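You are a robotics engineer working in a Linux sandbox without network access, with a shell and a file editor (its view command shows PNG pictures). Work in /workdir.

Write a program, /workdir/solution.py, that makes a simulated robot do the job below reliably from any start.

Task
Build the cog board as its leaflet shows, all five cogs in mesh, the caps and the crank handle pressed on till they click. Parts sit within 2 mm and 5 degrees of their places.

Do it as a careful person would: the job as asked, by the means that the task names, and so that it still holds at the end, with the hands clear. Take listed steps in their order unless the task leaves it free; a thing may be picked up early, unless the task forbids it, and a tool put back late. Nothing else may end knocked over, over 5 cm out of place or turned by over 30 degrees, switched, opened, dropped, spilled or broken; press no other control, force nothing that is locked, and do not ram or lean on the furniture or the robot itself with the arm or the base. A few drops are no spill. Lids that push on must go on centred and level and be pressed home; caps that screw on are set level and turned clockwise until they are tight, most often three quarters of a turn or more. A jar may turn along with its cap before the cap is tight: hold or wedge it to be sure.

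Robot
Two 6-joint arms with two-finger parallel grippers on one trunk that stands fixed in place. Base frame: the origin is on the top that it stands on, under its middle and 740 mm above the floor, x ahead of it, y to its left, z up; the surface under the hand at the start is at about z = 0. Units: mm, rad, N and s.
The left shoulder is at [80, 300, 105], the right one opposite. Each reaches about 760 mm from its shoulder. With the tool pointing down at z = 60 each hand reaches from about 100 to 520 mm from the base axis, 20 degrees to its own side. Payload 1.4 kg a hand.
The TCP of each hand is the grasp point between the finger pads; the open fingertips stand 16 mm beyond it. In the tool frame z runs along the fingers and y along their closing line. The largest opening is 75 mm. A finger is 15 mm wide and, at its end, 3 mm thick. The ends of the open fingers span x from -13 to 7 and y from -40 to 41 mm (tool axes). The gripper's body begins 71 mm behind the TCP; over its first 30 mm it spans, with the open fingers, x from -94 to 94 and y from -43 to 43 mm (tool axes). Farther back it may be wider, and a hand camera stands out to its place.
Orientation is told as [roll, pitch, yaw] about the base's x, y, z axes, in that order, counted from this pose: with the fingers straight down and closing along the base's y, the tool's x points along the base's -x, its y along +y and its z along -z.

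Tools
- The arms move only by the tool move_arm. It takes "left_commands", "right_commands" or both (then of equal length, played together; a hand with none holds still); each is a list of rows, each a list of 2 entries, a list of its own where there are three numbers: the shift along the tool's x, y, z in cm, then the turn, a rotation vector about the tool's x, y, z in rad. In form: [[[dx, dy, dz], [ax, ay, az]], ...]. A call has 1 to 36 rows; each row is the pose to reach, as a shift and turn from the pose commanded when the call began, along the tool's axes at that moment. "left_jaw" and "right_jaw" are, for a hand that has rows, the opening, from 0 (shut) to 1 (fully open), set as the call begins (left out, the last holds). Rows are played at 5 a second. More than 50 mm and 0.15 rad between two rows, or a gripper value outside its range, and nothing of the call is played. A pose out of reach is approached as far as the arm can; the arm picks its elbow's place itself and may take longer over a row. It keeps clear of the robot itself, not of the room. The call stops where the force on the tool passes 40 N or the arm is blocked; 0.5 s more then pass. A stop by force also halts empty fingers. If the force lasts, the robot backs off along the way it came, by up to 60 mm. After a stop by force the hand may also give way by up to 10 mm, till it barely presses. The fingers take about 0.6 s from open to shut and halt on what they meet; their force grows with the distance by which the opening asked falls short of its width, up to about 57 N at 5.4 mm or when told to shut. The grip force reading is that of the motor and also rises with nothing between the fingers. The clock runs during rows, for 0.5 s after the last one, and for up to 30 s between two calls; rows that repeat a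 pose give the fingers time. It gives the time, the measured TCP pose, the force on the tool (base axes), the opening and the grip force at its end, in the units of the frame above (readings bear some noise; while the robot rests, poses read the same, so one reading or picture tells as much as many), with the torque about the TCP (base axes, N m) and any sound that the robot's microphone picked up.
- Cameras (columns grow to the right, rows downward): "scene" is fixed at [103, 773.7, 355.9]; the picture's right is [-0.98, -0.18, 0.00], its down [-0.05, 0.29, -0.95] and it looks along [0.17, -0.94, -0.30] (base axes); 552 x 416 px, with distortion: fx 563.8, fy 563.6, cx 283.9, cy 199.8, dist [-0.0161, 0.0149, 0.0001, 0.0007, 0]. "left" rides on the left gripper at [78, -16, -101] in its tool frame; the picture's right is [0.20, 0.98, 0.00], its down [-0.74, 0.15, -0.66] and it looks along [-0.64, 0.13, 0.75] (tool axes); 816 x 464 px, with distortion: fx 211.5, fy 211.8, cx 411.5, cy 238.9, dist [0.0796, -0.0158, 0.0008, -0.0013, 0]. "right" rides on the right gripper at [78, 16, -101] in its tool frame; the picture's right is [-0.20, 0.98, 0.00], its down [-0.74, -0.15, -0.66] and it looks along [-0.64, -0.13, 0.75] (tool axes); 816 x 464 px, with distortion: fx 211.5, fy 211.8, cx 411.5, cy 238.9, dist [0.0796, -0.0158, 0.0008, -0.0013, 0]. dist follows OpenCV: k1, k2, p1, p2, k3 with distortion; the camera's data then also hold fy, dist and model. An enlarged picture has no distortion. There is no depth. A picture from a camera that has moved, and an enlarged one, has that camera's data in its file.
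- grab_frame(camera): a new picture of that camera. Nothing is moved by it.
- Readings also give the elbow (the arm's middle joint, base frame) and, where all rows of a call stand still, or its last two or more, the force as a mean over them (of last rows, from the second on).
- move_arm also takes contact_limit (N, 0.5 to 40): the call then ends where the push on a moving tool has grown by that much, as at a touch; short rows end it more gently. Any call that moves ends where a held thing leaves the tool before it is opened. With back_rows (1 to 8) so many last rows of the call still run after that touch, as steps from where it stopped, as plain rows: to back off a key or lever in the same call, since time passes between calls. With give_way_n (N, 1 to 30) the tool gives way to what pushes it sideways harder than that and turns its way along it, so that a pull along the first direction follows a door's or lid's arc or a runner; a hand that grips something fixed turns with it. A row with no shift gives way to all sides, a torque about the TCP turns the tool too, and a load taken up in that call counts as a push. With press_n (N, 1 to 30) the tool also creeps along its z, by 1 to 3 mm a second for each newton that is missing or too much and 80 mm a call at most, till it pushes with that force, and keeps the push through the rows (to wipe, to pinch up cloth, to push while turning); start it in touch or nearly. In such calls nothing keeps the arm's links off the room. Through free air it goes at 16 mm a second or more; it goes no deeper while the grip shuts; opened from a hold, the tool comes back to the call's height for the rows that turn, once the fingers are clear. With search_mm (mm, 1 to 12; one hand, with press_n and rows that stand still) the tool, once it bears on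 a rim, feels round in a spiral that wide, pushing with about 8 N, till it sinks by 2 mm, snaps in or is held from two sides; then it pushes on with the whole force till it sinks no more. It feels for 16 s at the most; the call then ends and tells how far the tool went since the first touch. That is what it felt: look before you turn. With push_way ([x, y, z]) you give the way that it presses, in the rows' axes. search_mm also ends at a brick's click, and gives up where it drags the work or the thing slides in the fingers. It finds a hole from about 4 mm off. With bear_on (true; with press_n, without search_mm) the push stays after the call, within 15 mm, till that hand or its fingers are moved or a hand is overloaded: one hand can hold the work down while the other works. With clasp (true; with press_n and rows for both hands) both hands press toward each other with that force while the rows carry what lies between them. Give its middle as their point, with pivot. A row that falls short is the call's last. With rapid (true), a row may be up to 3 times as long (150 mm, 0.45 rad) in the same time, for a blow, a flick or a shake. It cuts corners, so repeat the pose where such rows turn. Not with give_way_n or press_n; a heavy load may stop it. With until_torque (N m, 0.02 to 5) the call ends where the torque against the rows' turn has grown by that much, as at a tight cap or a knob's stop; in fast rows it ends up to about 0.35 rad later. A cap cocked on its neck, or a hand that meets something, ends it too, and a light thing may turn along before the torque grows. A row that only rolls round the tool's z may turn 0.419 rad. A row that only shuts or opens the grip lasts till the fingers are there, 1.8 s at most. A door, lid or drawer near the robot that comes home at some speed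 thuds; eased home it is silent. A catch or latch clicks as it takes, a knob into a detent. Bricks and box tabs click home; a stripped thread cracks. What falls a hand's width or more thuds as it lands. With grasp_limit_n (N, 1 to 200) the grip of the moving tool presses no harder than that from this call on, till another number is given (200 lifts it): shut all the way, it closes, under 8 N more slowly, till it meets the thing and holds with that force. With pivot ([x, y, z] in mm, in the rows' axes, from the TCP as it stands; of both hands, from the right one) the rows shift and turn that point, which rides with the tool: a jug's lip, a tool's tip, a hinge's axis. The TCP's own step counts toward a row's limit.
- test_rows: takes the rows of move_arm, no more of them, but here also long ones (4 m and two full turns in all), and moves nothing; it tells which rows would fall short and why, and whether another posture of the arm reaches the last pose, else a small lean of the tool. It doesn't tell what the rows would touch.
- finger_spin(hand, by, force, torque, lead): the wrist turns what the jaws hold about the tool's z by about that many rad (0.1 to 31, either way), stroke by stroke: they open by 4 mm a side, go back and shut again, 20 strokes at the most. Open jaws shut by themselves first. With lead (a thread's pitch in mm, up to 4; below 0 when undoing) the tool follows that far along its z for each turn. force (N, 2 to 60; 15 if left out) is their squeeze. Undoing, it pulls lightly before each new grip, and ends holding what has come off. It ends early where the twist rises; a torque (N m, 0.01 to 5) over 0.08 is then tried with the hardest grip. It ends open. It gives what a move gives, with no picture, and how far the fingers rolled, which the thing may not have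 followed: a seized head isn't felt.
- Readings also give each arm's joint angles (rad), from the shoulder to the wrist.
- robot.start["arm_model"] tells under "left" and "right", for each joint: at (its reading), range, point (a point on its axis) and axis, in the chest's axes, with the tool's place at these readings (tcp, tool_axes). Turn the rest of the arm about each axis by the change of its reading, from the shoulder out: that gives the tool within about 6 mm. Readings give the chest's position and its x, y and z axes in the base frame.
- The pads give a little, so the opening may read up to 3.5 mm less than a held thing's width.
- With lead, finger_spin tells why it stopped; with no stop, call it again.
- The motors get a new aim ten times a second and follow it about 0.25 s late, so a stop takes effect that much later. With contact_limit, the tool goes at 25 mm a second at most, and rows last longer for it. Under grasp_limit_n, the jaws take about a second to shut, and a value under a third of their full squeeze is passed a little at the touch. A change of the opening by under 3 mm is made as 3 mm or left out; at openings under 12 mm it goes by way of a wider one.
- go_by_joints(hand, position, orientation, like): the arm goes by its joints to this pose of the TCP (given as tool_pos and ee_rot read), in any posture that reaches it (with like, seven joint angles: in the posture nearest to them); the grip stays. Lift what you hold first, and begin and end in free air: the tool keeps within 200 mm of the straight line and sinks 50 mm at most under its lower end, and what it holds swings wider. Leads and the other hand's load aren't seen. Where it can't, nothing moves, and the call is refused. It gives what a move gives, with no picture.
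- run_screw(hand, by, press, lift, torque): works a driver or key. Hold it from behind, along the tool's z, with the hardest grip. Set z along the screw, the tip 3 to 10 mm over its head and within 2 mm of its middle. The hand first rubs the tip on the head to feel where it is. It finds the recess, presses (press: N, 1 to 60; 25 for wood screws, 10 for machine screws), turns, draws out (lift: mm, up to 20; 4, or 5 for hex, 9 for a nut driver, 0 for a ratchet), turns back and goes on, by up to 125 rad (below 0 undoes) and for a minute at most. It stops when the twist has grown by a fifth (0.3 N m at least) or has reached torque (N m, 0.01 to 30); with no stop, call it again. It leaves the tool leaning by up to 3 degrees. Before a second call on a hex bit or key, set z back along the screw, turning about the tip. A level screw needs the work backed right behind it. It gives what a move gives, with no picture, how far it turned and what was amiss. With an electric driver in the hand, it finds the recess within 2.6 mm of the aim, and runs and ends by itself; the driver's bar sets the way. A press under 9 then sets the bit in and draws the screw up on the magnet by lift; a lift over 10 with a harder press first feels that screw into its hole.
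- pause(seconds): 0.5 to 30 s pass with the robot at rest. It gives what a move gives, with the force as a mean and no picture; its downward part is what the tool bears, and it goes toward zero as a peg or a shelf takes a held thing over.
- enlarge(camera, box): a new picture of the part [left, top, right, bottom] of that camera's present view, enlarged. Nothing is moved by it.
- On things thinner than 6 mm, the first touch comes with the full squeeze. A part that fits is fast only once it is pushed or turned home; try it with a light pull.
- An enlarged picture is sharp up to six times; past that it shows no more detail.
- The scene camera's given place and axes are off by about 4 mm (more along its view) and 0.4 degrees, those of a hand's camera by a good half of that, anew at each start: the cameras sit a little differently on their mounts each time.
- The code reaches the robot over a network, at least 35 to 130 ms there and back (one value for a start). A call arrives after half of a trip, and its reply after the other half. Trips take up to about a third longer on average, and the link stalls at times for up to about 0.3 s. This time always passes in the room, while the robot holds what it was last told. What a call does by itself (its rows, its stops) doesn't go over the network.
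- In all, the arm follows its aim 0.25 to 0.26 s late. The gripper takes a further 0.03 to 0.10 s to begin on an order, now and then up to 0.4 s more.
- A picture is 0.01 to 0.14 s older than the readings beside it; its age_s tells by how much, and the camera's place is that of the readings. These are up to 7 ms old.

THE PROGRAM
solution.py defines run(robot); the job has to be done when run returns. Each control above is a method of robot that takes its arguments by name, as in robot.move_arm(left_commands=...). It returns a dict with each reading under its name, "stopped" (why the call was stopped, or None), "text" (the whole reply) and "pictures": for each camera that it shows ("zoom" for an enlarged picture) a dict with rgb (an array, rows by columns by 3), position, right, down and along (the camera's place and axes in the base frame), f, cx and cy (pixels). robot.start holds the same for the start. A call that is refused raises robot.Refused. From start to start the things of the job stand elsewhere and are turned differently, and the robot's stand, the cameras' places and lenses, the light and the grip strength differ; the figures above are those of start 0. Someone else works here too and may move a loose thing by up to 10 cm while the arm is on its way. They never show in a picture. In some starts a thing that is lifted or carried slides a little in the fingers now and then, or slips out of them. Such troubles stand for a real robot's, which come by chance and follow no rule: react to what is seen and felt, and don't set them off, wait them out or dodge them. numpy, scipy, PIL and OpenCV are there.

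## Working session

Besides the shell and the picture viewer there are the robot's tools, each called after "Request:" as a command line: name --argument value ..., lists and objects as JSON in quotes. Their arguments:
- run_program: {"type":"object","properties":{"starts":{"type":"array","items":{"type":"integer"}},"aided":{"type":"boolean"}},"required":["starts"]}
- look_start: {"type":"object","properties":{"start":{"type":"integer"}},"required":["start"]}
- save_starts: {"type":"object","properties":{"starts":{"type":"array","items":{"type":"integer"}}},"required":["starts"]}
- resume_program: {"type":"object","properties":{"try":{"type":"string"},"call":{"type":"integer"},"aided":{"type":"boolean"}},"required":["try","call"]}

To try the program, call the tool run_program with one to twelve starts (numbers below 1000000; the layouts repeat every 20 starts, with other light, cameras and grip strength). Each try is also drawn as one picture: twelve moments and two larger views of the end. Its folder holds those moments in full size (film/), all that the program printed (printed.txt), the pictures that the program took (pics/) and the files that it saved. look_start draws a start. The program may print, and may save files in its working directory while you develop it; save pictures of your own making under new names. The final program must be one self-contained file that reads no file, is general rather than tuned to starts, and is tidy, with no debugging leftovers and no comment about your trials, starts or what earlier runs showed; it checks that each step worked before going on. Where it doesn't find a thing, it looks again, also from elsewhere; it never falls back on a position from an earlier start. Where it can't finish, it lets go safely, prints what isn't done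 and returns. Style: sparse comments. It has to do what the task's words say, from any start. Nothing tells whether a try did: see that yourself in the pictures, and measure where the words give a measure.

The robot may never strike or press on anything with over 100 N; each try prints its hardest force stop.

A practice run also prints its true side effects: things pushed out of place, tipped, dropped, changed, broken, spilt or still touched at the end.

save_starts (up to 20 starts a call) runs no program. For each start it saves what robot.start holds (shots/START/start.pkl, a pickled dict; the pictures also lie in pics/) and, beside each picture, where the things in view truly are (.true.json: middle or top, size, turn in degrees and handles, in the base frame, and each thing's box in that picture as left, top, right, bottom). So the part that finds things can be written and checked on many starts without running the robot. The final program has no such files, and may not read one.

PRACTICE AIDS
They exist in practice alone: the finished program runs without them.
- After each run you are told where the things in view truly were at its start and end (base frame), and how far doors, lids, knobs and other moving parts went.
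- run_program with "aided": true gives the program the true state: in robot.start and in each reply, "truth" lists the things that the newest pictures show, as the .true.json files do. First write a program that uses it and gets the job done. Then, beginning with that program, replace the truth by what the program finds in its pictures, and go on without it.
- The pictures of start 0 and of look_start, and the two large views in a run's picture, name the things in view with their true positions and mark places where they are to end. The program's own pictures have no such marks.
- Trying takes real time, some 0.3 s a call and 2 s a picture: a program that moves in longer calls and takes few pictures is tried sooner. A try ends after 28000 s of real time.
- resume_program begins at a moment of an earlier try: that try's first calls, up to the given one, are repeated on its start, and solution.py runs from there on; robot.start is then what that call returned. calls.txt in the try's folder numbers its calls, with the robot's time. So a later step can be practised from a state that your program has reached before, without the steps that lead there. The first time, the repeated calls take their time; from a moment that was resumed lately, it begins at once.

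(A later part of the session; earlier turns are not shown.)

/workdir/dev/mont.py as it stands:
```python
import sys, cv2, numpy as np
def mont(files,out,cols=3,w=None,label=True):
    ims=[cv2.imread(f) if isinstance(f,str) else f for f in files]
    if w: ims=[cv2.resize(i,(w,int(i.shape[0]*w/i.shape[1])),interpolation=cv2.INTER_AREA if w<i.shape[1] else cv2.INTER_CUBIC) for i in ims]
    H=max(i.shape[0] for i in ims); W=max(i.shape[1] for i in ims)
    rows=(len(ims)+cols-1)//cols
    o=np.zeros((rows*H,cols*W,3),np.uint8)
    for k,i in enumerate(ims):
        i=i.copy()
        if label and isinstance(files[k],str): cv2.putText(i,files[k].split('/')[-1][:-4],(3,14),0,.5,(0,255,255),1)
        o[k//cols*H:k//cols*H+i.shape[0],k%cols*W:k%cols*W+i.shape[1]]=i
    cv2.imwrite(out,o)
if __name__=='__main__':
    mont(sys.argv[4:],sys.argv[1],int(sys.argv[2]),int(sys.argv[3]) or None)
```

```bash
cd /workdir && ls; ls runs 2>/dev/null | tail; ls dev; cat dev/lib.py; cat dev/ed.py; cat dev/t5.py; cat dev/replay.py; cat dev/build.sh
```

```text
__pycache__
dev
pics
runs
shots
solution.py
src
start0
007_start0
007_start18
008_start0
009_start1
010_start1
011_start2
012_start16
012_start2
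012_start7
012_start8
all.py
build.sh
e1.py
e2.py
e3.py
e4.py
e5.py
ed.py
fr.py
g1.py
g2.pkl
g2.py
g2b.py
g3.py
g4.py
g5.pkl
g5.py
g6.py
g6lib.py
g7.py
g8.py
g9.py
kin.py
lib.py
log5.pkl
log6_13.pkl
log6_6.pkl
m.png
m2.png
mont.py
replay.py
scenes0.png
scenes1.png
shape.py
shape0.pkl
shape1.pkl
survey.py
t.py
t2.py
t3.py
t4.py
t5.py
vis0.py
import sys,pickle,glob,time,json
sys.path.insert(0,'/workdir/dev')
exec(compile(''.join(open(f).read() for f in sorted(glob.glob('/workdir/src/[a-z]_*.py'))),'/workdir/dev/all.py','exec'))
open('/workdir/dev/all.py','w').write(''.join(open(f).read() for f in sorted(glob.glob('/workdir/src/[a-z]_*.py'))))
from mont import mont
np.set_printoptions(precision=2,suppress=True,linewidth=220)
def draw(v,items,k=1,blockers=()):
    im=cv2.resize(np.clip(v.image,0,255).astype(np.uint8),None,fx=k,fy=k,interpolation=cv2.INTER_CUBIC)
    for mesh,T in items:
        P,u,n=mesh.outline(v,T); u=u[~hidden(apply(T,P),blockers,1)]
        for p in u: cv2.circle(im,tuple(np.round(((p+.5)*k-.5)*16).astype(int)),12,(0,255,255),-1,cv2.LINE_AA,4)
    return im[...,::-1].copy()
class Run:
    def __init__(s,d):
        d=glob.glob('/workdir/runs/%s*'%d)[0]; s.d=d; s.name=d.split('/')[-1]
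        s.start,s.calls=pickle.load(open(d+'/rec.pkl','rb')); s.fits=pickle.load(open(d+'/fits.pkl','rb'))
        s.gain={k:white_balance(s.start['pictures'][k]) for k in ('left','right')}
    def pic(s,src):
        p=s.calls[src[0]][2]['pictures'][src[1]]; return {**p,'rgb':cv2.imdecode(p['png'],1)}
    def view(s,src): return View(s.pic(src),s.gain[src[2]])
    def layers(s,f):
        out=[]
        for m,c in zip(f['meshes'],f['colours']):
            M=Mesh.__new__(Mesh); M.__dict__=m; out.append((M,c))
        return out
    def refit(s,f,layers=None,**kw):
        views=[s.view(v) for v in f['views']]
        return views,Fit(views,layers or s.layers(f),f['prior'],f['cov'],f['blockers'],f['reaches'],**{**f['kw'],**kw})
def resid(v,layers,T,blockers,k=2,crop=True,margin=0.6):
    im=cv2.resize(np.clip(v.image,0,255).astype(np.uint8),None,fx=k,fy=k,interpolation=cv2.INTER_CUBIC)[...,::-1].copy()
    U=[]
    for mesh,colour in layers:
        P,u,n=mesh.outline(v,T); X=apply(T,P); free=~hidden(X,blockers,margin); u,n,X=u[free],n[free],X[free]
        if not len(u): continue
        U.append(u)
        off,ok=v.edges(u,n,max(1.5,0.7*v.f/np.median(X[:,2])),colour,True)
        for p,m,o,good,x in zip(u,n,off,ok,X):
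            c=(0,0,255) if not good else (0,255,0) if abs(o)*x[2]/v.f<0.3+0.6*x[2]/v.f else (0,255,255)
            cv2.circle(im,tuple(np.round(((p+(m*o if good else 0)+.5)*k-.5)*16).astype(int)),16,c,-1,cv2.LINE_AA,4)
    if crop and U:
        U=np.vstack(U); a=np.maximum((U.min(0)-15)*k,0).astype(int); b=((U.max(0)+15)*k).astype(int); im=im[a[1]:b[1],a[0]:b[0]]
    return im
def sub(f,a,b,n=1):
    f='/workdir/src/'+{'a':'a_geom','b':'b_vision','c':'c_arm','d':'d_eyes','e':'e_job','z':'z_debug'}[f]+'.py'
    s=open(f).read(); assert a in s,(f,a); assert n==0 or s.count(a)==1,('many',a); open(f,'w').write(s.replace(a,b))
def between_(f,a,b,new):
    f='/workdir/src/'+{'a':'a_geom','b':'b_vision','c':'c_arm','d':'d_eyes','e':'e_job','z':'z_debug'}[f]+'.py'
    s=open(f).read(); assert s.count(a)==1,('count',s.count(a),a); i=s.index(a); j=s.index(b,i+len(a)) if b else len(s); open(f,'w').write(s[:i]+new+s[j:])
from lib import *
for d in ['012_start16','012_start2','012_start7','012_start8','010']:
    r=Run(d)
    for f in r.fits:
        if f['who']=='fit_board' and f['reaches'][0]>20 and f['n']<30:
            views=[r.view(v) for v in f['views']]; s=''
            for reaches in ((28,20,14,10,6,3.5,2,1.2,.8),(50,40,28,20,14,10,6,3.5,2,1.2,.8),(70,50,50,40,28,20,14,10,6,3.5,2,1.2,.8)):
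                fit=Fit(views,BOARD,f['prior'],f['cov'],f['blockers'],reaches); s+=' | %s/%s s%.1f sd%.1f'%(fit.agree,fit.seen,fit.surprise,np.sqrt(np.trace(fit.covariance[:3,:3])))
            print(d,f['n'],s)
"""replay RUN [solution]: re-runs a solution against the recorded replies; outputs into /tmp/rp"""
import sys, os, pickle, cv2, copy, glob
run=os.path.abspath(sys.argv[1]); sol=sys.argv[2] if len(sys.argv)>2 else run+'/solution.py'
src=open(sol).read()
if 'dbg' in sys.argv: src=src[:src.index('import pickle as _pk')]+open('/workdir/src/z_debug.py').read()
start,calls=pickle.load(open(run+'/rec.pkl','rb'))
class Done(BaseException): pass
class Fake:
    Refused=ValueError
    def __init__(s): s.start=start; s.k=0
    def __getattr__(s,name):
        def call(**kw):
            if s.k>=len(calls): raise Done('end')
            n,k,out=calls[s.k]
            if n!=name: raise Done('diverged at %d: %s vs %s'%(s.k+1,n,name))
            s.k+=1; out=dict(out)
            out['pictures']={c:{**p,'rgb':cv2.imdecode(p['png'],1)} for c,p in out['pictures'].items()}
            return out
        return call
os.makedirs('/tmp/rp',exist_ok=True); os.chdir('/tmp/rp')
for f in glob.glob('*'): os.remove(f)
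g={}; exec(compile(src,sol,'exec'),g)
try: g['run'](Fake())
except Done as e: print(e)
#!/bin/bash
cd /workdir
if [ "$1" = final ]; then cat src/[a-y]_*.py | grep -v '#dbg$' > solution.py; else cat src/[a-z]_*.py > solution.py; fi
python3 -m py_compile solution.py && wc -l solution.py
```

View /workdir/start0/pics/000_scene.png

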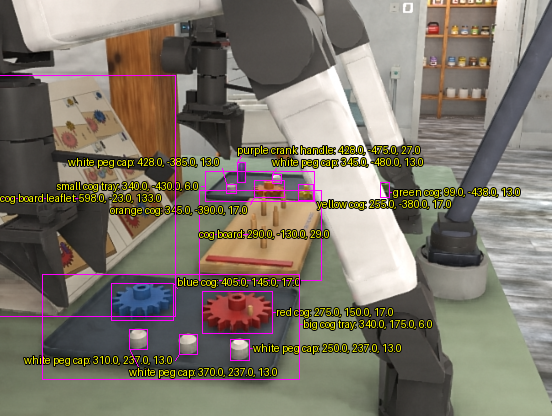

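```bash
cd /workdir; sed -i 's/^from lib import \*/from lib import *\n_D["save"]=False/' dev/t5.py; cd dev && python3 t5.py
```

```text
  File "/workdir/dev/t5.py", line 2, in <module>
    _D["save"]=False
    ^^
NameError: name '_D' is not defined
```

```bash
cd /workdir && cut -c1-220 runs/012_start8/log.txt | head -150
```

```text
[5 6s] mount left 0.88 [97] [ 2.5  -1.08 -2.18 -0.    0.    0.  ]
[7 7s] mount left 0.98 [407] [ 3.05 -0.76 -3.08 -0.   -0.    0.  ]
[9 10s] board left True [188 100] [189 101] doubt 55.6 surprise 1.6 [0.23 0.38 0.44]
[9 10s] board left True [190   0] [191   5] doubt 55.6 surprise 1.5 [0.43 0.64 0.71]
[10 10s] board left True [394 100] [394 101] doubt 1.8 surprise 1.2 [0.17 0.22 0.29]
[12 13s] board left True [288 105] [290 105] doubt 5.9 surprise 2.4 [0.07 0.1  0.14]
[13 13s] board left True [764 305] [776 306] doubt 0.7 surprise 0.6 [0.03 0.04 0.06]
[15 16s] board left True [126  88] [127  88] doubt 2.5 surprise 1.2 [0.39 0.31 0.79]
[16 16s] board left True [352 237] [354 237] doubt 1.3 surprise 2.0 [0.28 0.23 0.59]
[17 16s] mount right 0.91 [121] [-3.74 -1.01  4.45 -0.    0.    0.  ]
[19 18s] mount right 0.99 [407] [-3.77 -1.01  4.66 -0.    0.    0.  ]
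[21 22s] board right False [75  0] [75  0] doubt 35.9 surprise 0.8 [0.92 0.96 3.52]
[21 22s] board right False [75  0] [75  0] doubt 37.2 surprise 0.8 [0.99 1.   3.76]
[21 22s] board right False [75  0] [75  0] doubt 57.8 surprise 1.0 [1.11 1.1  4.32]
[21 22s] board right False [74  0] [74 71] doubt 57.8 surprise 1.0 [1.13 1.11 4.36]
[23 24s] board right True [198  22] [207  23] doubt 34.2 surprise 1.3 [0.28 0.16 0.34]
[24 24s] board right True [534  92] [572  93] doubt 1.4 surprise 0.7 [0.12 0.07 0.13]
[26 27s] board right False [29  0] [29  0] doubt 4.8 surprise 2.8 [1.26 1.01 1.23]
[26 27s] board right False [28  0] [29  0] doubt 10.8 surprise 1.1 [2.13 1.81 1.67]
[26 27s] board right False [55 11] [142  75] doubt 46.8 surprise 0.8 [1.16 0.21 0.77]
[26 27s] board right False [54 14] [141  65] doubt 46.8 surprise 0.8 [0.97 0.21 0.74]
[26 27s] things blu 0.90 354 348 | red 0.90 222 347 | yel 0.87 233 -189 | whi 0.88 195 438 | whi 0.87 256 439 | whi 0.88 317 440 | whi 0.95 307 -301 | whi 0.96 391 -209 | pur 0.84 394 -300 | gre 0.91 228 -281 | ora 0.85 
[26 27s] pegs [  -8.88   90.72   19.69   37.26   -8.28  -11.35   24.02  -63.     -4.03 -111.42] [60.61 56.08 60.93 55.96] [3 4 3 3 3]
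[26 27s] ===== red cog
[27 27s] route red cog True 1.6 left 345 0.00 [222.57 347.98   2.  ]
[30 34s] measure red cog 0.97 [616] [223.31 349.85   2.47] lean 0.1 [0.02 0.05 0.13]
[31 34s] route red cog True 1.9 left 285 0.00 [223.31 349.85   2.47]
[34 37s] measure red cog 0.98 [621] [223.81 350.95   2.93] lean 0.2 [0.03 0.05 0.13]
[36 39s] measure red cog 0.99 [527] [226.24 351.06   2.82] lean 0.3 [0.03 0.03 0.1 ]
[38 42s] grip red cog 20.60 [ 0.25 -0.54 29.52]
[38 42s] turn 0 1.1
[41 48s] load red cog 0.97 [369] surprise 1.3 [-0.54  0.78  0.51 -0.48 -0.17  0.37] [0.04 0.05 0.13]
[41 48s] board left True [334  21  74] [334  21 105] doubt 5.0 surprise 2.0 [0.06 0.09 0.19]
[41 48s] miss [-3.56  3.52 22.1   1.83  2.96 -0.19]
[44 51s] load red cog 0.92 [406] surprise 0.5 [-0.01 -0.04  0.17  0.09  0.15  0.06] [0.03 0.04 0.12]
[44 51s] board left True [382  50  90] [382  58 120] doubt 1.3 surprise 1.9 [0.05 0.06 0.14]
[44 51s] miss [-1.11  0.14 -0.95 -0.02  0.14  0.62]
[47 54s] peg [-8.88 90.72] load [-6.67 90.11 66.4 ]
[48 55s] dipped [-8.72 91.27 55.14] [-0.8 -0.1  0.4]
[49 56s] lower 47.1 left 0.8 [-8.35 91.06 47.96] lean 0.1 [ 0.3 -0.7  0.5]
[50 58s] lower 40.0 left -0.4 [-8.17 91.58 39.53] lean 0.2 [-0.4  0.8  0.5]
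[51 59s] lower 31.5 left 0.2 [-8.26 91.92 31.7 ] lean 0.2 [ 0.  -0.3  0.4]
[52 60s] lower 23.7 left 0.3 [-8.38 91.95 23.99] lean 0.2 [-0.5 -0.2  0.1]
[53 61s] lower 19.0 left 2.4 [-8.13 91.83 21.39] lean 0.2 [ 0.7 -0.1  4.1]
[58 66s] board left True [528 255 121] [529 265 149] doubt 2.0 surprise 1.5 [0.05 0.05 0.1 ]
[58 66s] measure red cog 0.86 [659] [229.01 161.33  20.74] lean 0.2 [0.03 0.06 0.15]
[58 66s] seat red cog [-0.36  0.36 -0.27] lean 0.2 turn -0.3
[58 66s] ===== yellow cog
[59 66s] route yellow cog True 1.9 right 60 0.30 [ 233.31 -189.93    2.  ]
[63 73s] measure yellow cog 0.94 [403] [ 227.73 -190.46    3.86] lean 0.3 [0.03 0.11 0.2 ]
[65 76s] measure yellow cog 0.97 [348] [ 229.41 -188.27    4.23] lean 0.5 [0.04 0.05 0.17]
[68 79s] grip yellow cog 20.60 [ 6.18  0.29 29.84]
[68 79s] turn 6 1.3
[71 83s] load yellow cog 0.95 [187] surprise 0.8 [ 0.6  -0.3   0.49 -0.11 -0.04  0.62] [0.05 0.07 0.22]
[71 83s] board right True [408  98 133] [433  98 145] doubt 8.4 surprise 5.2 [0.03 0.06 0.09]
[71 83s] measure red cog 0.88 [183] [228.98 162.25  20.57] lean 0.5 [0.1  0.22 0.46]
[71 83s] seat red cog [-0.53  0.82 -0.45] lean 0.5 turn -0.1
[71 83s] miss [-18.35   0.88  15.3   -2.43   0.87   0.3 ]
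[74 85s] load yellow cog 0.97 [230] surprise 0.7 [ 0.09  0.09 -0.04  0.04  0.56 -0.1 ] [0.04 0.06 0.19]
[74 85s] board right True [435  95  87] [492  97  95] doubt 1.3 surprise 2.5 [0.03 0.05 0.08]
[74 85s] measure red cog 0.94 [213] [229.13 163.06  20.99] lean 0.3 [0.15 0.14 0.5 ]
[74 85s] seat red cog [-0.76  0.8  -0.02] lean 0.3 turn 0.2
[74 85s] miss [ 3.04 -3.26 -6.24 -1.3   0.19  0.29]
[77 87s] load yellow cog 0.97 [227] surprise 0.3 [ 0.11  0.01 -0.09 -0.    0.2  -0.09] [0.04 0.06 0.19]
[77 87s] board right True [434 109 102] [493 110 107] doubt 0.8 surprise 2.3 [0.03 0.06 0.08]
[77 87s] measure red cog 0.94 [211] [228.92 163.25  20.99] lean 0.4 [0.16 0.2  0.53]
[77 87s] seat red cog [-0.8   0.84 -0.02] lean 0.4 turn -0.1
[77 87s] miss [ 1.39  0.15 -3.95 -0.63  0.02 -0.18]
[79 89s] peg [19.69 36.82] load [19.68 36.47 57.63]
[80 90s] dipped [19.72 36.54 57.6 ] [-0.7 -0.9 -0.3]
[81 92s] dipped [19.81 36.77 57.59] [-0.6 -1.5  0.8]
[82 94s] dipped [19.82 36.79 57.59] [-1.1 -1.5 -0.2]
[83 95s] lower 49.6 left 3.1 [19.96 36.97 52.66] lean 0.2 [-0.4 -0.3  0.2]
[84 96s] lower 44.7 left 2.7 [20.04 37.   47.37] lean 0.2 [ 0.2 -0.5  1.2]
[85 97s] lower 39.4 left 3.2 [20.34 37.49 42.61] lean 0.3 [ 0.4 -0.9  0.6]
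[86 98s] lower 34.6 left 2.2 [20.21 37.14 36.76] lean 0.2 [-1.4 -0.9  0.4]
[87 100s] lower 28.8 left 0.5 [20.27 37.22 29.26] lean 0.2 [-0.3  0.9  1.3]
[88 101s] lower 21.3 left -0.3 [20.09 37.61 20.95] lean 0.3 [0.9 1.4 0.6]
[93 105s] board right True [441  39 109] [446  39 110] doubt 2.0 surprise 4.0 [0.03 0.05 0.1 ]
[93 105s] measure yellow cog 0.92 [364] [258.   108.71  21.03] lean 0.4 [0.05 0.14 0.24]
[93 105s] seat yellow cog [-0.36  0.22  0.03] lean 0.4 turn 0.1
[93 105s] ===== blue cog
[93 105s] route blue cog True 1.3 left 15 0.15 [354.49 348.87   2.  ]
[97 112s] measure blue cog 0.98 [574] [353.66 345.32   1.92] lean 0.3 [0.03 0.06 0.15]
[99 114s] measure blue cog 0.98 [459] [354.28 345.51   2.38] lean 0.2 [0.03 0.04 0.13]
[104 119s] grip blue cog 20.50 [ 3.4  -0.1  30.82]
[104 119s] turn 9 0.6
[107 124s] load blue cog 0.98 [297] surprise 1.0 [-1.11  0.12 -0.07 -0.02  0.11 -0.52] [0.04 0.05 0.16]
[107 124s] board left True [487  31  61] [487  31  71] doubt 2.2 surprise 1.6 [0.06 0.05 0.07]
[107 124s] measure yellow cog 0.90 [216] [258.31 108.19  20.72] lean 0.4 [0.15 0.19 0.39]
[107 124s] seat yellow cog [ 0.19 -0.24 -0.29] lean 0.4 turn 0.1
[107 124s] miss [-1.44 -0.87 20.22  1.87  1.86  0.18]
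[110 126s] load blue cog 0.98 [334] surprise 0.2 [ 0.09 -0.03 -0.1   0.03 -0.09 -0.  ] [0.03 0.04 0.14]
[110 126s] board left True [507  34 111] [516  36 119] doubt 1.1 surprise 2.1 [0.05 0.04 0.06]
[110 126s] measure yellow cog 0.86 [218] [258.45 108.28  20.86] lean 0.3 [0.15 0.16 0.36]
[110 126s] seat yellow cog [ 0.34 -0.3  -0.14] lean 0.3 turn -0.1
[110 126s] miss [-0.32  1.14 -1.35  0.21 -0.03 -0.54]
[113 129s] peg [ -8.15 -11.68] load [ -7.55 -12.49  65.62]
[114 130s] dipped [ -8.79 -11.34  55.32] [-0.2  2.1  0. ]
[115 132s] dipped [ -8.9  -11.32  55.26] [-0.2  0.8 -0.6]
[116 134s] dipped [ -8.95 -11.35  55.22] [ 0.3 -0.4  0.1]
[117 135s] lower 47.2 left 1.2 [ -8.79 -11.7   48.39] lean 0.2 [-0.7 -0.7  0.9]
[118 136s] lower 40.4 left 1.3 [ -8.55 -12.03  41.71] lean 0.4 [0.8 0.2 0.5]
[119 137s] lower 33.7 left 1.6 [ -8.48 -12.28  35.27] lean 0.2 [-0.4  0.5  0.4]
[120 138s] lower 27.3 left 2.0 [ -8.13 -12.76  29.26] lean 0.2 [-0.8 -0.4  0.7]
[121 140s] lower 21.3 left 1.5 [ -8.07 -13.34  22.74] lean 0.2 [ 0.4 -0.1  0.5]
[122 140s] lower 19.0 left 3.1 [ -8.04 -13.38  22.14] lean 0.2 [ 0.7 -0.7  3.4]
[123 142s] lower 19.0 left 3.0 [ -8.04 -13.38  22.04] lean 0.2 [0.3 0.7 4.1]
[124 143s] lower 19.0 left 3.0 [ -8.04 -13.38  22.04] lean 0.2 [-0.6  0.3  4.3]
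[125 144s] lower 19.0 left 3.0 [ -8.04 -13.38  22.04] lean 0.2 [0.1 0.3 3.2]
[126 145s] lower 19.0 left 3.0 [ -8.04 -13.38  22.04] lean 0.2 [0.7 1.  4.4]
[127 146s] lower 19.0 left 3.0 [ -8.04 -13.38  22.04] lean 0.2 [0.4 0.5 3.6]
[128 147s] lower 19.0 left 2.9 [ -8.04 -13.38  21.94] lean 0.2 [-0.5  0.6  4.1]
[133 151s] board left True [577  32 210] [578  32 244] doubt 2.0 surprise 2.4 [0.04 0.03 0.05]
[133 151s] measure blue cog 0.96 [531] [230.84  59.35  20.89] lean 0.1 [0.03 0.07 0.19]
[133 151s] seat blue cog [ 0.4  -0.23 -0.11] lean 0.1 turn -0.1
[133 151s] ===== green cog
[134 151s] route green cog True 1.6 right 45 0.15 [ 228.55 -281.8     2.  ]
[138 158s] measure green cog 0.95 [507] [ 216.55 -281.87    5.48] lean 0.4 [0.03 0.09 0.19]
[139 158s] route green cog True 1.6 right 315 0.15 [ 216.55 -281.87    5.48]
[142 162s] measure green cog 0.97 [503] [ 219.43 -283.83    5.64] lean 0.6 [0.03 0.08 0.18]
[144 164s] measure green cog 0.98 [388] [ 220.97 -283.46    6.05] lean 0.7 [0.04 0.04 0.14]
[148 168s] grip green cog 20.60 [ 2.89 -0.56 30.34]
[148 168s] turn 1 1.1
[151 176s] load green cog 0.97 [233] surprise 0.6 [-0.23  0.4   0.47  0.08 -0.1  -0.09] [0.05 0.06 0.18]
[151 176s] board right True [417  26 118] [451  36 134] doubt 2.0 surprise 1.1 [0.03 0.08 0.09]
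[151 176s] measure blue cog 0.49 [106] [231.26  59.41  19.5 ] lean 0.8 [0.21 0.45 0.82]
[151 176s] seat blue cog [ 0.82 -0.3  -1.5 ] lean 0.8 turn 0.3
[151 176s] miss [-2.04 -0.64 22.21 -0.92  0.63  0.11]
[154 178s] load green cog 0.98 [270] surprise 0.4 [-0.05 -0.05  0.03 -0.07 -0.09  0.04] [0.04 0.05 0.16]
[154 178s] board right True [437   0  71] [437   0  84] doubt 1.1 surprise 2.7 [0.04 0.1  0.08]
[154 178s] measure blue cog 0.55 [133] [231.38  59.58  18.11] lean 1.4 [0.22 0.38 0.76]
[154 178s] seat blue cog [ 0.7  -0.1  -2.89] lean 1.4 turn 0.3
[154 178s] miss [-0.12 -0.4  -3.11 -0.29  0.47 -0.05]
[154 178s] peg [ 23.99 -62.97] load [ 24.4  -62.42  63.23]
[155 180s] dipped [ 24.22 -62.97  57.64] [-1.  -1.8 -0.5]
[156 182s] dipped [ 23.99 -63.08  56.66] [-1.1 -1.5 -0.9]
[157 184s] dipped [ 23.57 -62.86  56.59] [-1.1 -1.6 -0.6]
[158 185s] lower 48.6 left 0.8 [ 23.55 -62.5   49.36] lean 0.3 [0.1 0.  1.3]
[159 186s] lower 41.4 left 1.8 [ 23.78 -62.27  43.13] lean 0.3 [-0.8  0.5  0.9]
[160 187s] lower 35.1 left 1.3 [ 24.   -61.96  36.42] lean 0.3 [-0.5 -0.3  0.9]
[161 188s] lower 28.4 left 1.5 [ 23.7  -61.8   29.87] lean 0.2 [-0.8  0.4  1. ]
[162 190s] lower 21.9 left 1.2 [ 23.76 -61.53  23.08] lean 0.2 [-0.9 -0.6  0.4]
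[163 191s] lower 19.0 left 2.4 [ 23.7  -61.43  21.38] lean 0.2 [0.1 0.8 4.1]
[168 195s] board right True [425   2 112] [426   2 126] doubt 2.0 surprise 2.3 [0.04 0.09 0.07]
[168 195s] measure green cog 0.88 [431] [262.72  10.02  21.18] lean 0.1 [0.04 0.1  0.22]
[168 195s] seat green cog [0.39 0.38 0.19] lean 0.1 turn 0.2
[168 195s] ===== orange cog
[168 195s] route orange cog True 1.3 right 15 0.15 [ 307.64 -207.98    2.  ]
[171 200s] measure orange cog 0.98 [539] [ 311.34 -211.02    4.47] lean 0.3 [0.03 0.07 0.16]
```

```bash
cd /workdir/dev && sed -i '/_D\["save"\]=False/d' t5.py && sed -i 's/^from mont import mont/_D["save"]=False\nfrom mont import mont/' lib.py && python3 t5.py; cut -c1-200 ../runs/012_start8/log.txt | sed -n '175,400p' | grep -v "board\|measure" 
```

```text
012_start16 9  | [51 36]/[51 36] s2.0 sd4.9 | [51 36]/[51 36] s2.0 sd4.9 | [51 36]/[51 36] s2.0 sd4.8
012_start16 9  | [51  0]/[51  0] s0.7 sd8.4 | [51  0]/[51  0] s0.7 sd8.4 | [51  0]/[51  0] s0.7 sd8.3
012_start16 11  | [120  54]/[186  58] s0.9 sd1.5 | [123  58]/[193  58] s2.0 sd1.1 | [186  60]/[191  60] s2.2 sd0.8
012_start16 11  | [118  24]/[192  79] s3.0 sd1.3 | [187  13]/[191  87] s2.2 sd0.8 | [187  12]/[191  87] s2.2 sd0.8
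012_start16 13  | [38  8]/[138  38] s5.0 sd10.2 | [40  9]/[144  55] s4.9 sd8.7 | [33 13]/[142  53] s4.9 sd7.7
012_start16 13  | [40  0]/[139   0] s4.6 sd12.6 | [38  0]/[141   0] s4.8 sd10.7 | [33  0]/[141   0] s4.6 sd11.0
012_start16 18  | [127   0]/[127   0] s1.7 sd2.3 | [130   0]/[130   0] s1.7 sd2.3 | [129   0]/[129   0] s1.7 sd2.3
012_start16 18  | [129   0]/[129  72] s1.6 sd2.3 | [128   0]/[129  72] s1.6 sd2.3 | [129   0]/[129  72] s1.7 sd2.3
012_start16 20  | [218  99]/[260 100] s2.4 sd0.3 | [220  99]/[260 100] s2.4 sd0.3 | [216  99]/[260 100] s2.4 sd0.3
012_start16 20  | [249   1]/[260  77] s2.5 sd0.3 | [248   1]/[260  77] s2.5 sd0.3 | [248   1]/[261  77] s2.5 sd0.3
012_start2 9  | [48 54]/[48 56] s1.3 sd5.1 | [45 55]/[45 56] s1.3 sd5.2 | [47 55]/[47 56] s1.3 sd5.1
012_start2 9  | [46  0]/[46  0] s1.0 sd9.3 | [46  0]/[46  0] s1.0 sd9.4 | [47  0]/[47  0] s1.0 sd9.3
012_start2 11  | [182  85]/[182  85] s0.6 sd0.6 | [182  85]/[182  85] s0.6 sd0.6 | [183  85]/[183  85] s0.6 sd0.6
012_start2 11  | [182   4]/[182  41] s0.5 sd0.8 | [182   3]/[182  41] s0.5 sd0.8 | [182   4]/[182  41] s0.5 sd0.8
012_start2 14  | [0 0]/[0 0] s0.0 sd9.8 | [0 0]/[0 0] s0.0 sd9.8 | [0 0]/[0 0] s0.0 sd9.8
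012_start2 14  | [68  3]/[134  28] s2.8 sd1.8 | [58  3]/[144  48] s2.9 sd3.3 | [59  4]/[144  48] s2.8 sd3.3
012_start2 14  | [64  0]/[135   0] s2.6 sd27.1 | [55  0]/[142   0] s2.8 sd3.5 | [56  0]/[124   0] s3.1 sd3.8
012_start2 19  | [200  14]/[202  14] s0.9 sd0.4 | [200  15]/[201  15] s0.9 sd0.4 | [200  15]/[202  15] s0.9 sd0.4
012_start7 9  | [29  0]/[54  0] s0.7 sd33.2 | [29  0]/[54  0] s0.7 sd33.2 | [40  2]/[45 27] s2.1 sd8.7
012_start7 9  | [30  0]/[51  0] s0.7 sd33.2 | [30  0]/[51  0] s0.7 sd33.2 | [39  0]/[44  0] s2.1 sd9.9
012_start7 11  | [159  78]/[160  78] s1.4 sd0.8 | [157  77]/[159  77] s1.4 sd0.8 | [159  77]/[160  77] s1.4 sd0.8
012_start7 11  | [156   2]/[158  38] s1.4 sd1.0 | [157   3]/[158  38] s1.4 sd1.0 | [157   3]/[158  39] s1.4 sd1.0
012_start7 14  | [16  0]/[16  0] s1.1 sd4.5 | [15  0]/[15  0] s1.1 sd4.5 | [16  0]/[16  0] s1.1 sd4.5
012_start7 14  | [59  1]/[121   5] s3.8 sd2.3 | [49  3]/[118  19] s2.9 sd3.9 | [55  5]/[131  49] s3.2 sd3.8
012_start7 14  | [56  0]/[120   0] s3.8 sd26.0 | [55  0]/[118   0] s2.9 sd26.0 | [53  0]/[118   0] s2.9 sd26.0
012_start7 19  | [219  27]/[223  27] s1.9 sd0.4 | [219  27]/[223  27] s1.9 sd0.4 | [219  27]/[223  27] s1.9 sd0.4
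012_start8 9  | [188 100]/[189 101] s1.6 sd0.6 | [188 101]/[189 101] s1.6 sd0.6 | [188 101]/[189 101] s1.6 sd0.6
012_start8 9  | [190   0]/[191   5] s1.5 sd1.0 | [191   0]/[191   5] s1.5 sd1.0 | [191   0]/[191   5] s1.5 sd1.0
012_start8 21  | [75  0]/[75  0] s0.8 sd3.8 | [74  0]/[74  0] s0.8 sd3.8 | [75  0]/[75  0] s0.8 sd3.8
012_start8 21  | [75  0]/[75  0] s0.8 sd4.0 | [75  0]/[75  0] s0.8 sd4.0 | [75  0]/[75  0] s0.8 sd4.1
012_start8 21  | [75  0]/[75  0] s1.0 sd4.6 | [74  0]/[74  0] s1.0 sd4.6 | [75  0]/[75  0] s1.0 sd4.6
012_start8 21  | [74  0]/[74 71] s1.0 sd4.6 | [74  0]/[74 71] s1.0 sd4.7 | [74  0]/[74 71] s1.0 sd4.7
012_start8 23  | [198  22]/[207  23] s1.3 sd0.5 | [199  22]/[208  23] s1.3 sd0.5 | [198  22]/[207  23] s1.3 sd0.5
012_start8 26  | [55 11]/[142  75] s0.8 sd1.4 | [51  6]/[142  75] s1.1 sd1.5 | [48  6]/[140  75] s1.1 sd1.5
012_start8 26  | [54 14]/[141  65] s0.8 sd1.2 | [53 10]/[141  65] s1.0 sd1.4 | [50 10]/[141  65] s1.0 sd1.3
010 9  | [130  79]/[130  79] s0.8 sd1.4 | [130  79]/[130  79] s0.8 sd1.4 | [131  79]/[131  79] s0.8 sd1.4
010 9  | [130   0]/[130   0] s0.7 sd3.0 | [129   0]/[129   0] s0.7 sd3.0 | [129   0]/[129   0] s0.7 sd3.0
010 21  | [113   0]/[115   0] s2.0 sd2.9 | [113   0]/[115   0] s2.0 sd2.9 | [115   0]/[116   0] s2.1 sd2.9
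[196 228s] seat orange cog [ 0.43  0.4  -0.18] lean 0.4 turn -0.1
[196 228s] ===== cap over the red cog
[196 228s] route cap True 1.0 left 30 0.00 [317.71 440.58   2.  ]
[207 241s] grip cap 18.60 [ 0.42  0.02 18.9 ]
[207 241s] turn 2 0.4
[210 246s] load cap 0.93 [71] surprise 0.9 [-1.04 -0.06 -0.42 -0.02  0.07 -0.03] [0.08 0.08 0.42]
[210 246s] miss [-1.23  1.96 23.15  1.86  2.37 -0.3 ]
[213 248s] load cap 0.94 [90] surprise 0.2 [-0.02 -0.01  0.03 -0.03  0.08  0.04] [0.07 0.08 0.38]
[213 248s] miss [-0.01  0.41 -0.36  0.12  0.1   0.16]
[213 248s] peg [-9.05 90.9 ] load [-7.2  89.94 65.78]
[214 250s] dipped [-9.32 91.5  54.82] [-1.1 -0.2 -0.1]
[215 251s] press 4 [-9.06 91.29 54.03] lean 0.4 [ 0.1 -1.   0.6] []
[216 252s] press 6 [-9.16 91.32 51.86] lean 0.7 [-0.4 -0.4  1.5] []
[217 254s] press 9 [-9.04 91.23 49.99] lean 0.6 [ 0.1 -0.9  5.1] []
[218 255s] press 12 [-8.87 91.1  49.69] lean 0.6 [-0.8  0.4  9.2] []
[219 256s] REPLY None ['heard: snap'] 18.60
[219 256s] press 15 [-8.72 90.95 48.69] lean 0.6 [-0.1 -0.7 14.1] ['heard: snap']
[224 260s] seat cap over the red cog [-0.53  0.11  1.36] lean 0.2 turn -0.1
[224 260s] ===== cap over the yellow cog
[224 260s] route cap True 1.1 left 30 0.00 [256.13 439.01   2.  ]
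[231 268s] grip cap 18.60 [-0.14 -0.86 18.09]
[231 268s] turn 1 0.6
[234 273s] load cap 0.75 [72] surprise 0.8 [-0.9   0.8  -0.2   0.01 -0.04  0.06] [0.09 0.1  0.48]
[234 273s] miss [-2.91  1.24 21.85  1.57  1.83 -0.48]
[237 275s] load cap 0.91 [90] surprise 0.2 [ 0.06 -0.   -0.13  0.01 -0.11 -0.02] [0.08 0.08 0.38]
[237 275s] miss [-0.86 -0.16 -0.75 -0.08  0.11  0.03]
[239 278s] peg [19.55 37.18] load [20.63 36.02 65.25]
[240 279s] dipped [19.01 37.52 53.7 ] [-1.   0.8 -0.1]
[241 280s] press 4 [19.51 37.05 53.49] lean 0.3 [-1.7 -0.1  0.4] []
[242 282s] press 6 [19.66 36.9  51.39] lean 0.3 [-0.2 -0.6 -0.5] []
[243 283s] press 9 [19.78 36.79 49.87] lean 0.3 [-0.4  0.   5.4] []
[244 284s] press 12 [19.83 36.64 49.46] lean 0.3 [-0.3 -0.5 10.1] []
[245 285s] REPLY None ['heard: snap'] 18.60
[245 285s] press 15 [19.45 36.6  48.25] lean 0.4 [-2.   1.  13.4] ['heard: snap']
[250 289s] seat cap over the yellow cog [-0.12  0.03  0.62] lean 0.1 turn -0.8
[250 289s] ===== cap over the blue cog
[251 289s] route cap True 1.1 left 60 0.00 [195.28 438.16   2.  ]
[258 301s] grip cap 18.70 [-0.79  0.21 17.78]
[258 301s] turn 33 0.7
[261 309s] load cap 0.91 [73] surprise 1.2 [-1.3  -0.35 -0.59  0.01 -0.12  0.03] [0.09 0.08 0.45]
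[261 309s] miss [-0.27  2.21 22.84  1.63  1.37 -0.12]
[264 311s] load cap 0.94 [90] surprise 0.3 [ 0.02 -0.   -0.03 -0.   -0.03 -0.03] [0.08 0.07 0.38]
[264 311s] miss [-0.06  0.63  0.09 -0.01  0.15  0.14]
[265 312s] peg [ -8.4  -11.33] load [ -7.6  -12.56  66.16]
[266 314s] dipped [ -8.66 -11.16  55.61] [-0.3  0.9  0.3]
[267 315s] press 4 [ -8.63 -11.2   55.34] lean 0.3 [-1.  -0.6  1.4] []
[268 316s] press 6 [ -8.42 -11.48  53.15] lean 0.3 [-0.9  0.4  1.6] []
[269 318s] press 9 [ -8.54 -11.34  50.03] lean 0.4 [-0.8  0.5  6.1] []
[270 319s] press 12 [ -8.5  -11.4   49.53] lean 0.4 [-0.6  0.   9.7] []
[271 320s] REPLY None ['heard: snap'] 18.70
[271 320s] press 15 [ -8.72 -11.4   48.61] lean 0.5 [ 0.2 -0.7 14. ] ['heard: snap']
[276 324s] seat cap over the blue cog [-0.31  0.19  1.16] lean 0.2 turn -0.4
[276 324s] ===== cap over the green cog
[276 324s] route cap True 2.2 right 0 0.30 [ 391.94 -209.79    2.  ]
[285 336s] grip cap 18.80 [ 3.67  0.18 20.4 ]
[285 336s] turn 15 1.0
[288 340s] load cap 0.94 [82] surprise 0.4 [-0.4  -0.24 -0.07  0.02  0.12 -0.11] [0.08 0.08 0.38]
[288 340s] miss [-4.04  1.   21.12 -1.49  1.33  0.74]
[291 342s] load cap 0.95 [100] surprise 0.2 [ 0.02 -0.01 -0.    0.03  0.06  0.09] [0.07 0.08 0.35]
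[291 342s] miss [ 1.95  0.29  1.26  0.15 -0.19 -0.31]
[296 347s] peg [ 24.03 -62.97] load [ 24.43 -62.17  67.8 ]
[297 348s] dipped [ 24.2  -62.79  58.  ] [-0.7 -0.7 -1.3]
[298 350s] press 4 [ 24.15 -63.02  57.38] lean 0.2 [ 0.3 -0.4  1. ] []
[299 351s] press 6 [ 23.99 -62.94  56.33] lean 0.3 [0.3 0.9 1.6] []
[300 352s] press 9 [ 23.74 -63.59  49.97] lean 0.7 [0.1 2.  5.8] []
[301 353s] press 12 [ 24.11 -63.83  49.26] lean 0.8 [ 0.  -0.1  8.5] []
[302 354s] REPLY None ['heard: snap'] 18.80
[302 354s] press 15 [ 24.23 -63.73  48.24] lean 0.8 [-0.8 -0.2 12.6] ['heard: snap']
[307 359s] seat cap over the green cog [-0.28 -0.3   0.51] lean 0.3 turn -0.6
[307 359s] ===== cap over the orange cog
[307 359s] route cap True 1.2 right 0 0.15 [ 307.07 -301.12    2.  ]
[314 368s] grip cap 18.80 [ 1.66  0.69 18.67]
[314 368s] turn 15 0.7
[317 372s] load cap 0.94 [75] surprise 0.3 [-0.15 -0.71  0.09  0.01 -0.18  0.01] [0.08 0.09 0.38]
[317 372s] miss [-3.5  -0.02 20.54 -1.4   1.2   0.57]
[320 374s] load cap 0.95 [96] surprise 0.2 [-0.02 -0.04  0.06  0.03  0.06 -0.07] [0.08 0.08 0.34]
[320 374s] miss [ 0.1  -0.1  -0.02  0.13 -0.12 -0.01]
[320 374s] peg [  -4.1  -111.58] load [  -3.26 -110.44   66.26]
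[321 376s] dipped [  -3.97 -111.65   55.01] [-1.3  0.4  0.2]
[322 377s] press 4 [  -3.97 -111.65   55.01] lean 0.0 [-0.4  0.2  0.7] []
[323 379s] press 6 [  -4.09 -111.86   53.15] lean 0.3 [-1.4 -0.4  1.1] []
[324 380s] press 9 [  -3.8  -112.12   49.91] lean 0.4 [1.1 0.9 8. ] []
[325 381s] press 12 [  -3.98 -111.9    49.7 ] lean 0.4 [-0.3  1.3  9.3] []
[326 382s] REPLY None ['heard: snap'] 18.70
[326 382s] press 15 [  -3.75 -111.6    48.49] lean 0.5 [ 0.   0.1 12.3] ['heard: snap']
[331 386s] seat cap over the orange cog [-0.26 -0.25  0.66] lean 0.1 turn 0.6
[331 386s] ===== handle
[331 386s] route handle True 2.5 right 0 0.42 [ 394.55 -300.86    2.  ]
[334 390s] route handle True 2.2 right 0 0.30 [ 383.33 -305.21    4.56]
[342 397s] grip handle 16.40 [10.83  0.68 42.71]
[342 397s] turn 9 1.6
[345 403s] load handle 0.95 [87] surprise 1.5 [-0.79 -0.58  0.05 -0.36  0.04  1.78] [0.08 0.22 0.52]
[345 403s] seat red cog [-0.35 -0.11 -0.16] lean 0.1 turn -0.1
[345 403s] miss [-5.38  4.9  38.58 -0.59  1.33 -1.08]
[348 405s] load handle 0.96 [118] surprise 0.4 [ 0.13 -0.05 -0.38  0.04 -0.18 -0.06] [0.06 0.19 0.45]
[348 405s] seat red cog [-0.29 -0.11 -0.1 ] lean 0.1 turn 0.0
[348 405s] miss [ 1.89 -1.35 -6.2  -0.47  0.16  0.36]
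[351 407s] load handle 0.95 [115] surprise 0.3 [-0.02  0.03  0.08 -0.03  0.08  0.27] [0.06 0.19 0.44]
[351 407s] seat red cog [-0.32 -0.1  -0.12] lean 0.1 turn -0.0
[351 407s] miss [ 0.87  0.13 -2.34 -0.25  0.31 -0.31]
[357 412s] peg [-9.47 64.41] load [-9.4  65.15 48.29]
[358 414s] dipped [-9.66 64.81 47.37] [-0.7 -2.3 -0.5]
[359 416s] dipped [-9.85 64.78 46.4 ] [-1.3 -1.2  0. ]
[360 417s] dipped [-9.77 64.96 46.23] [-0.4 -1.2  0.3]
[361 418s] press 4 [-10.12  64.03  45.3 ] lean 0.4 [-0.7 -0.2  1. ] []
[362 420s] press 6 [-10.39  62.49  42.61] lean 0.3 [-1.4 -1.6  2. ] []
[363 421s] press 9 [-10.01  61.96  32.53] lean 1.2 [1.  0.8 5.6] []
[364 422s] press 12 [-9.86 61.79 31.66] lean 1.3 [-1.  -2.8 10.1] []
[365 423s] press 15 [-9.9  61.59 30.96] lean 1.4 [-0.1  1.8 16.2] []
[366 424s] press 18 [-9.7  61.65 30.69] lean 1.4 [-0.2  0.6 16.7] []
[367 426s] REPLY None ['heard: snap'] 16.30
[367 426s] press 21 [-9.46 61.32 29.48] lean 1.5 [-2.  -1.1 18.6] ['heard: snap']
[372 430s] seat handle [-0.35 -0.72 -0.17] lean 0.4 turn 0.3
```

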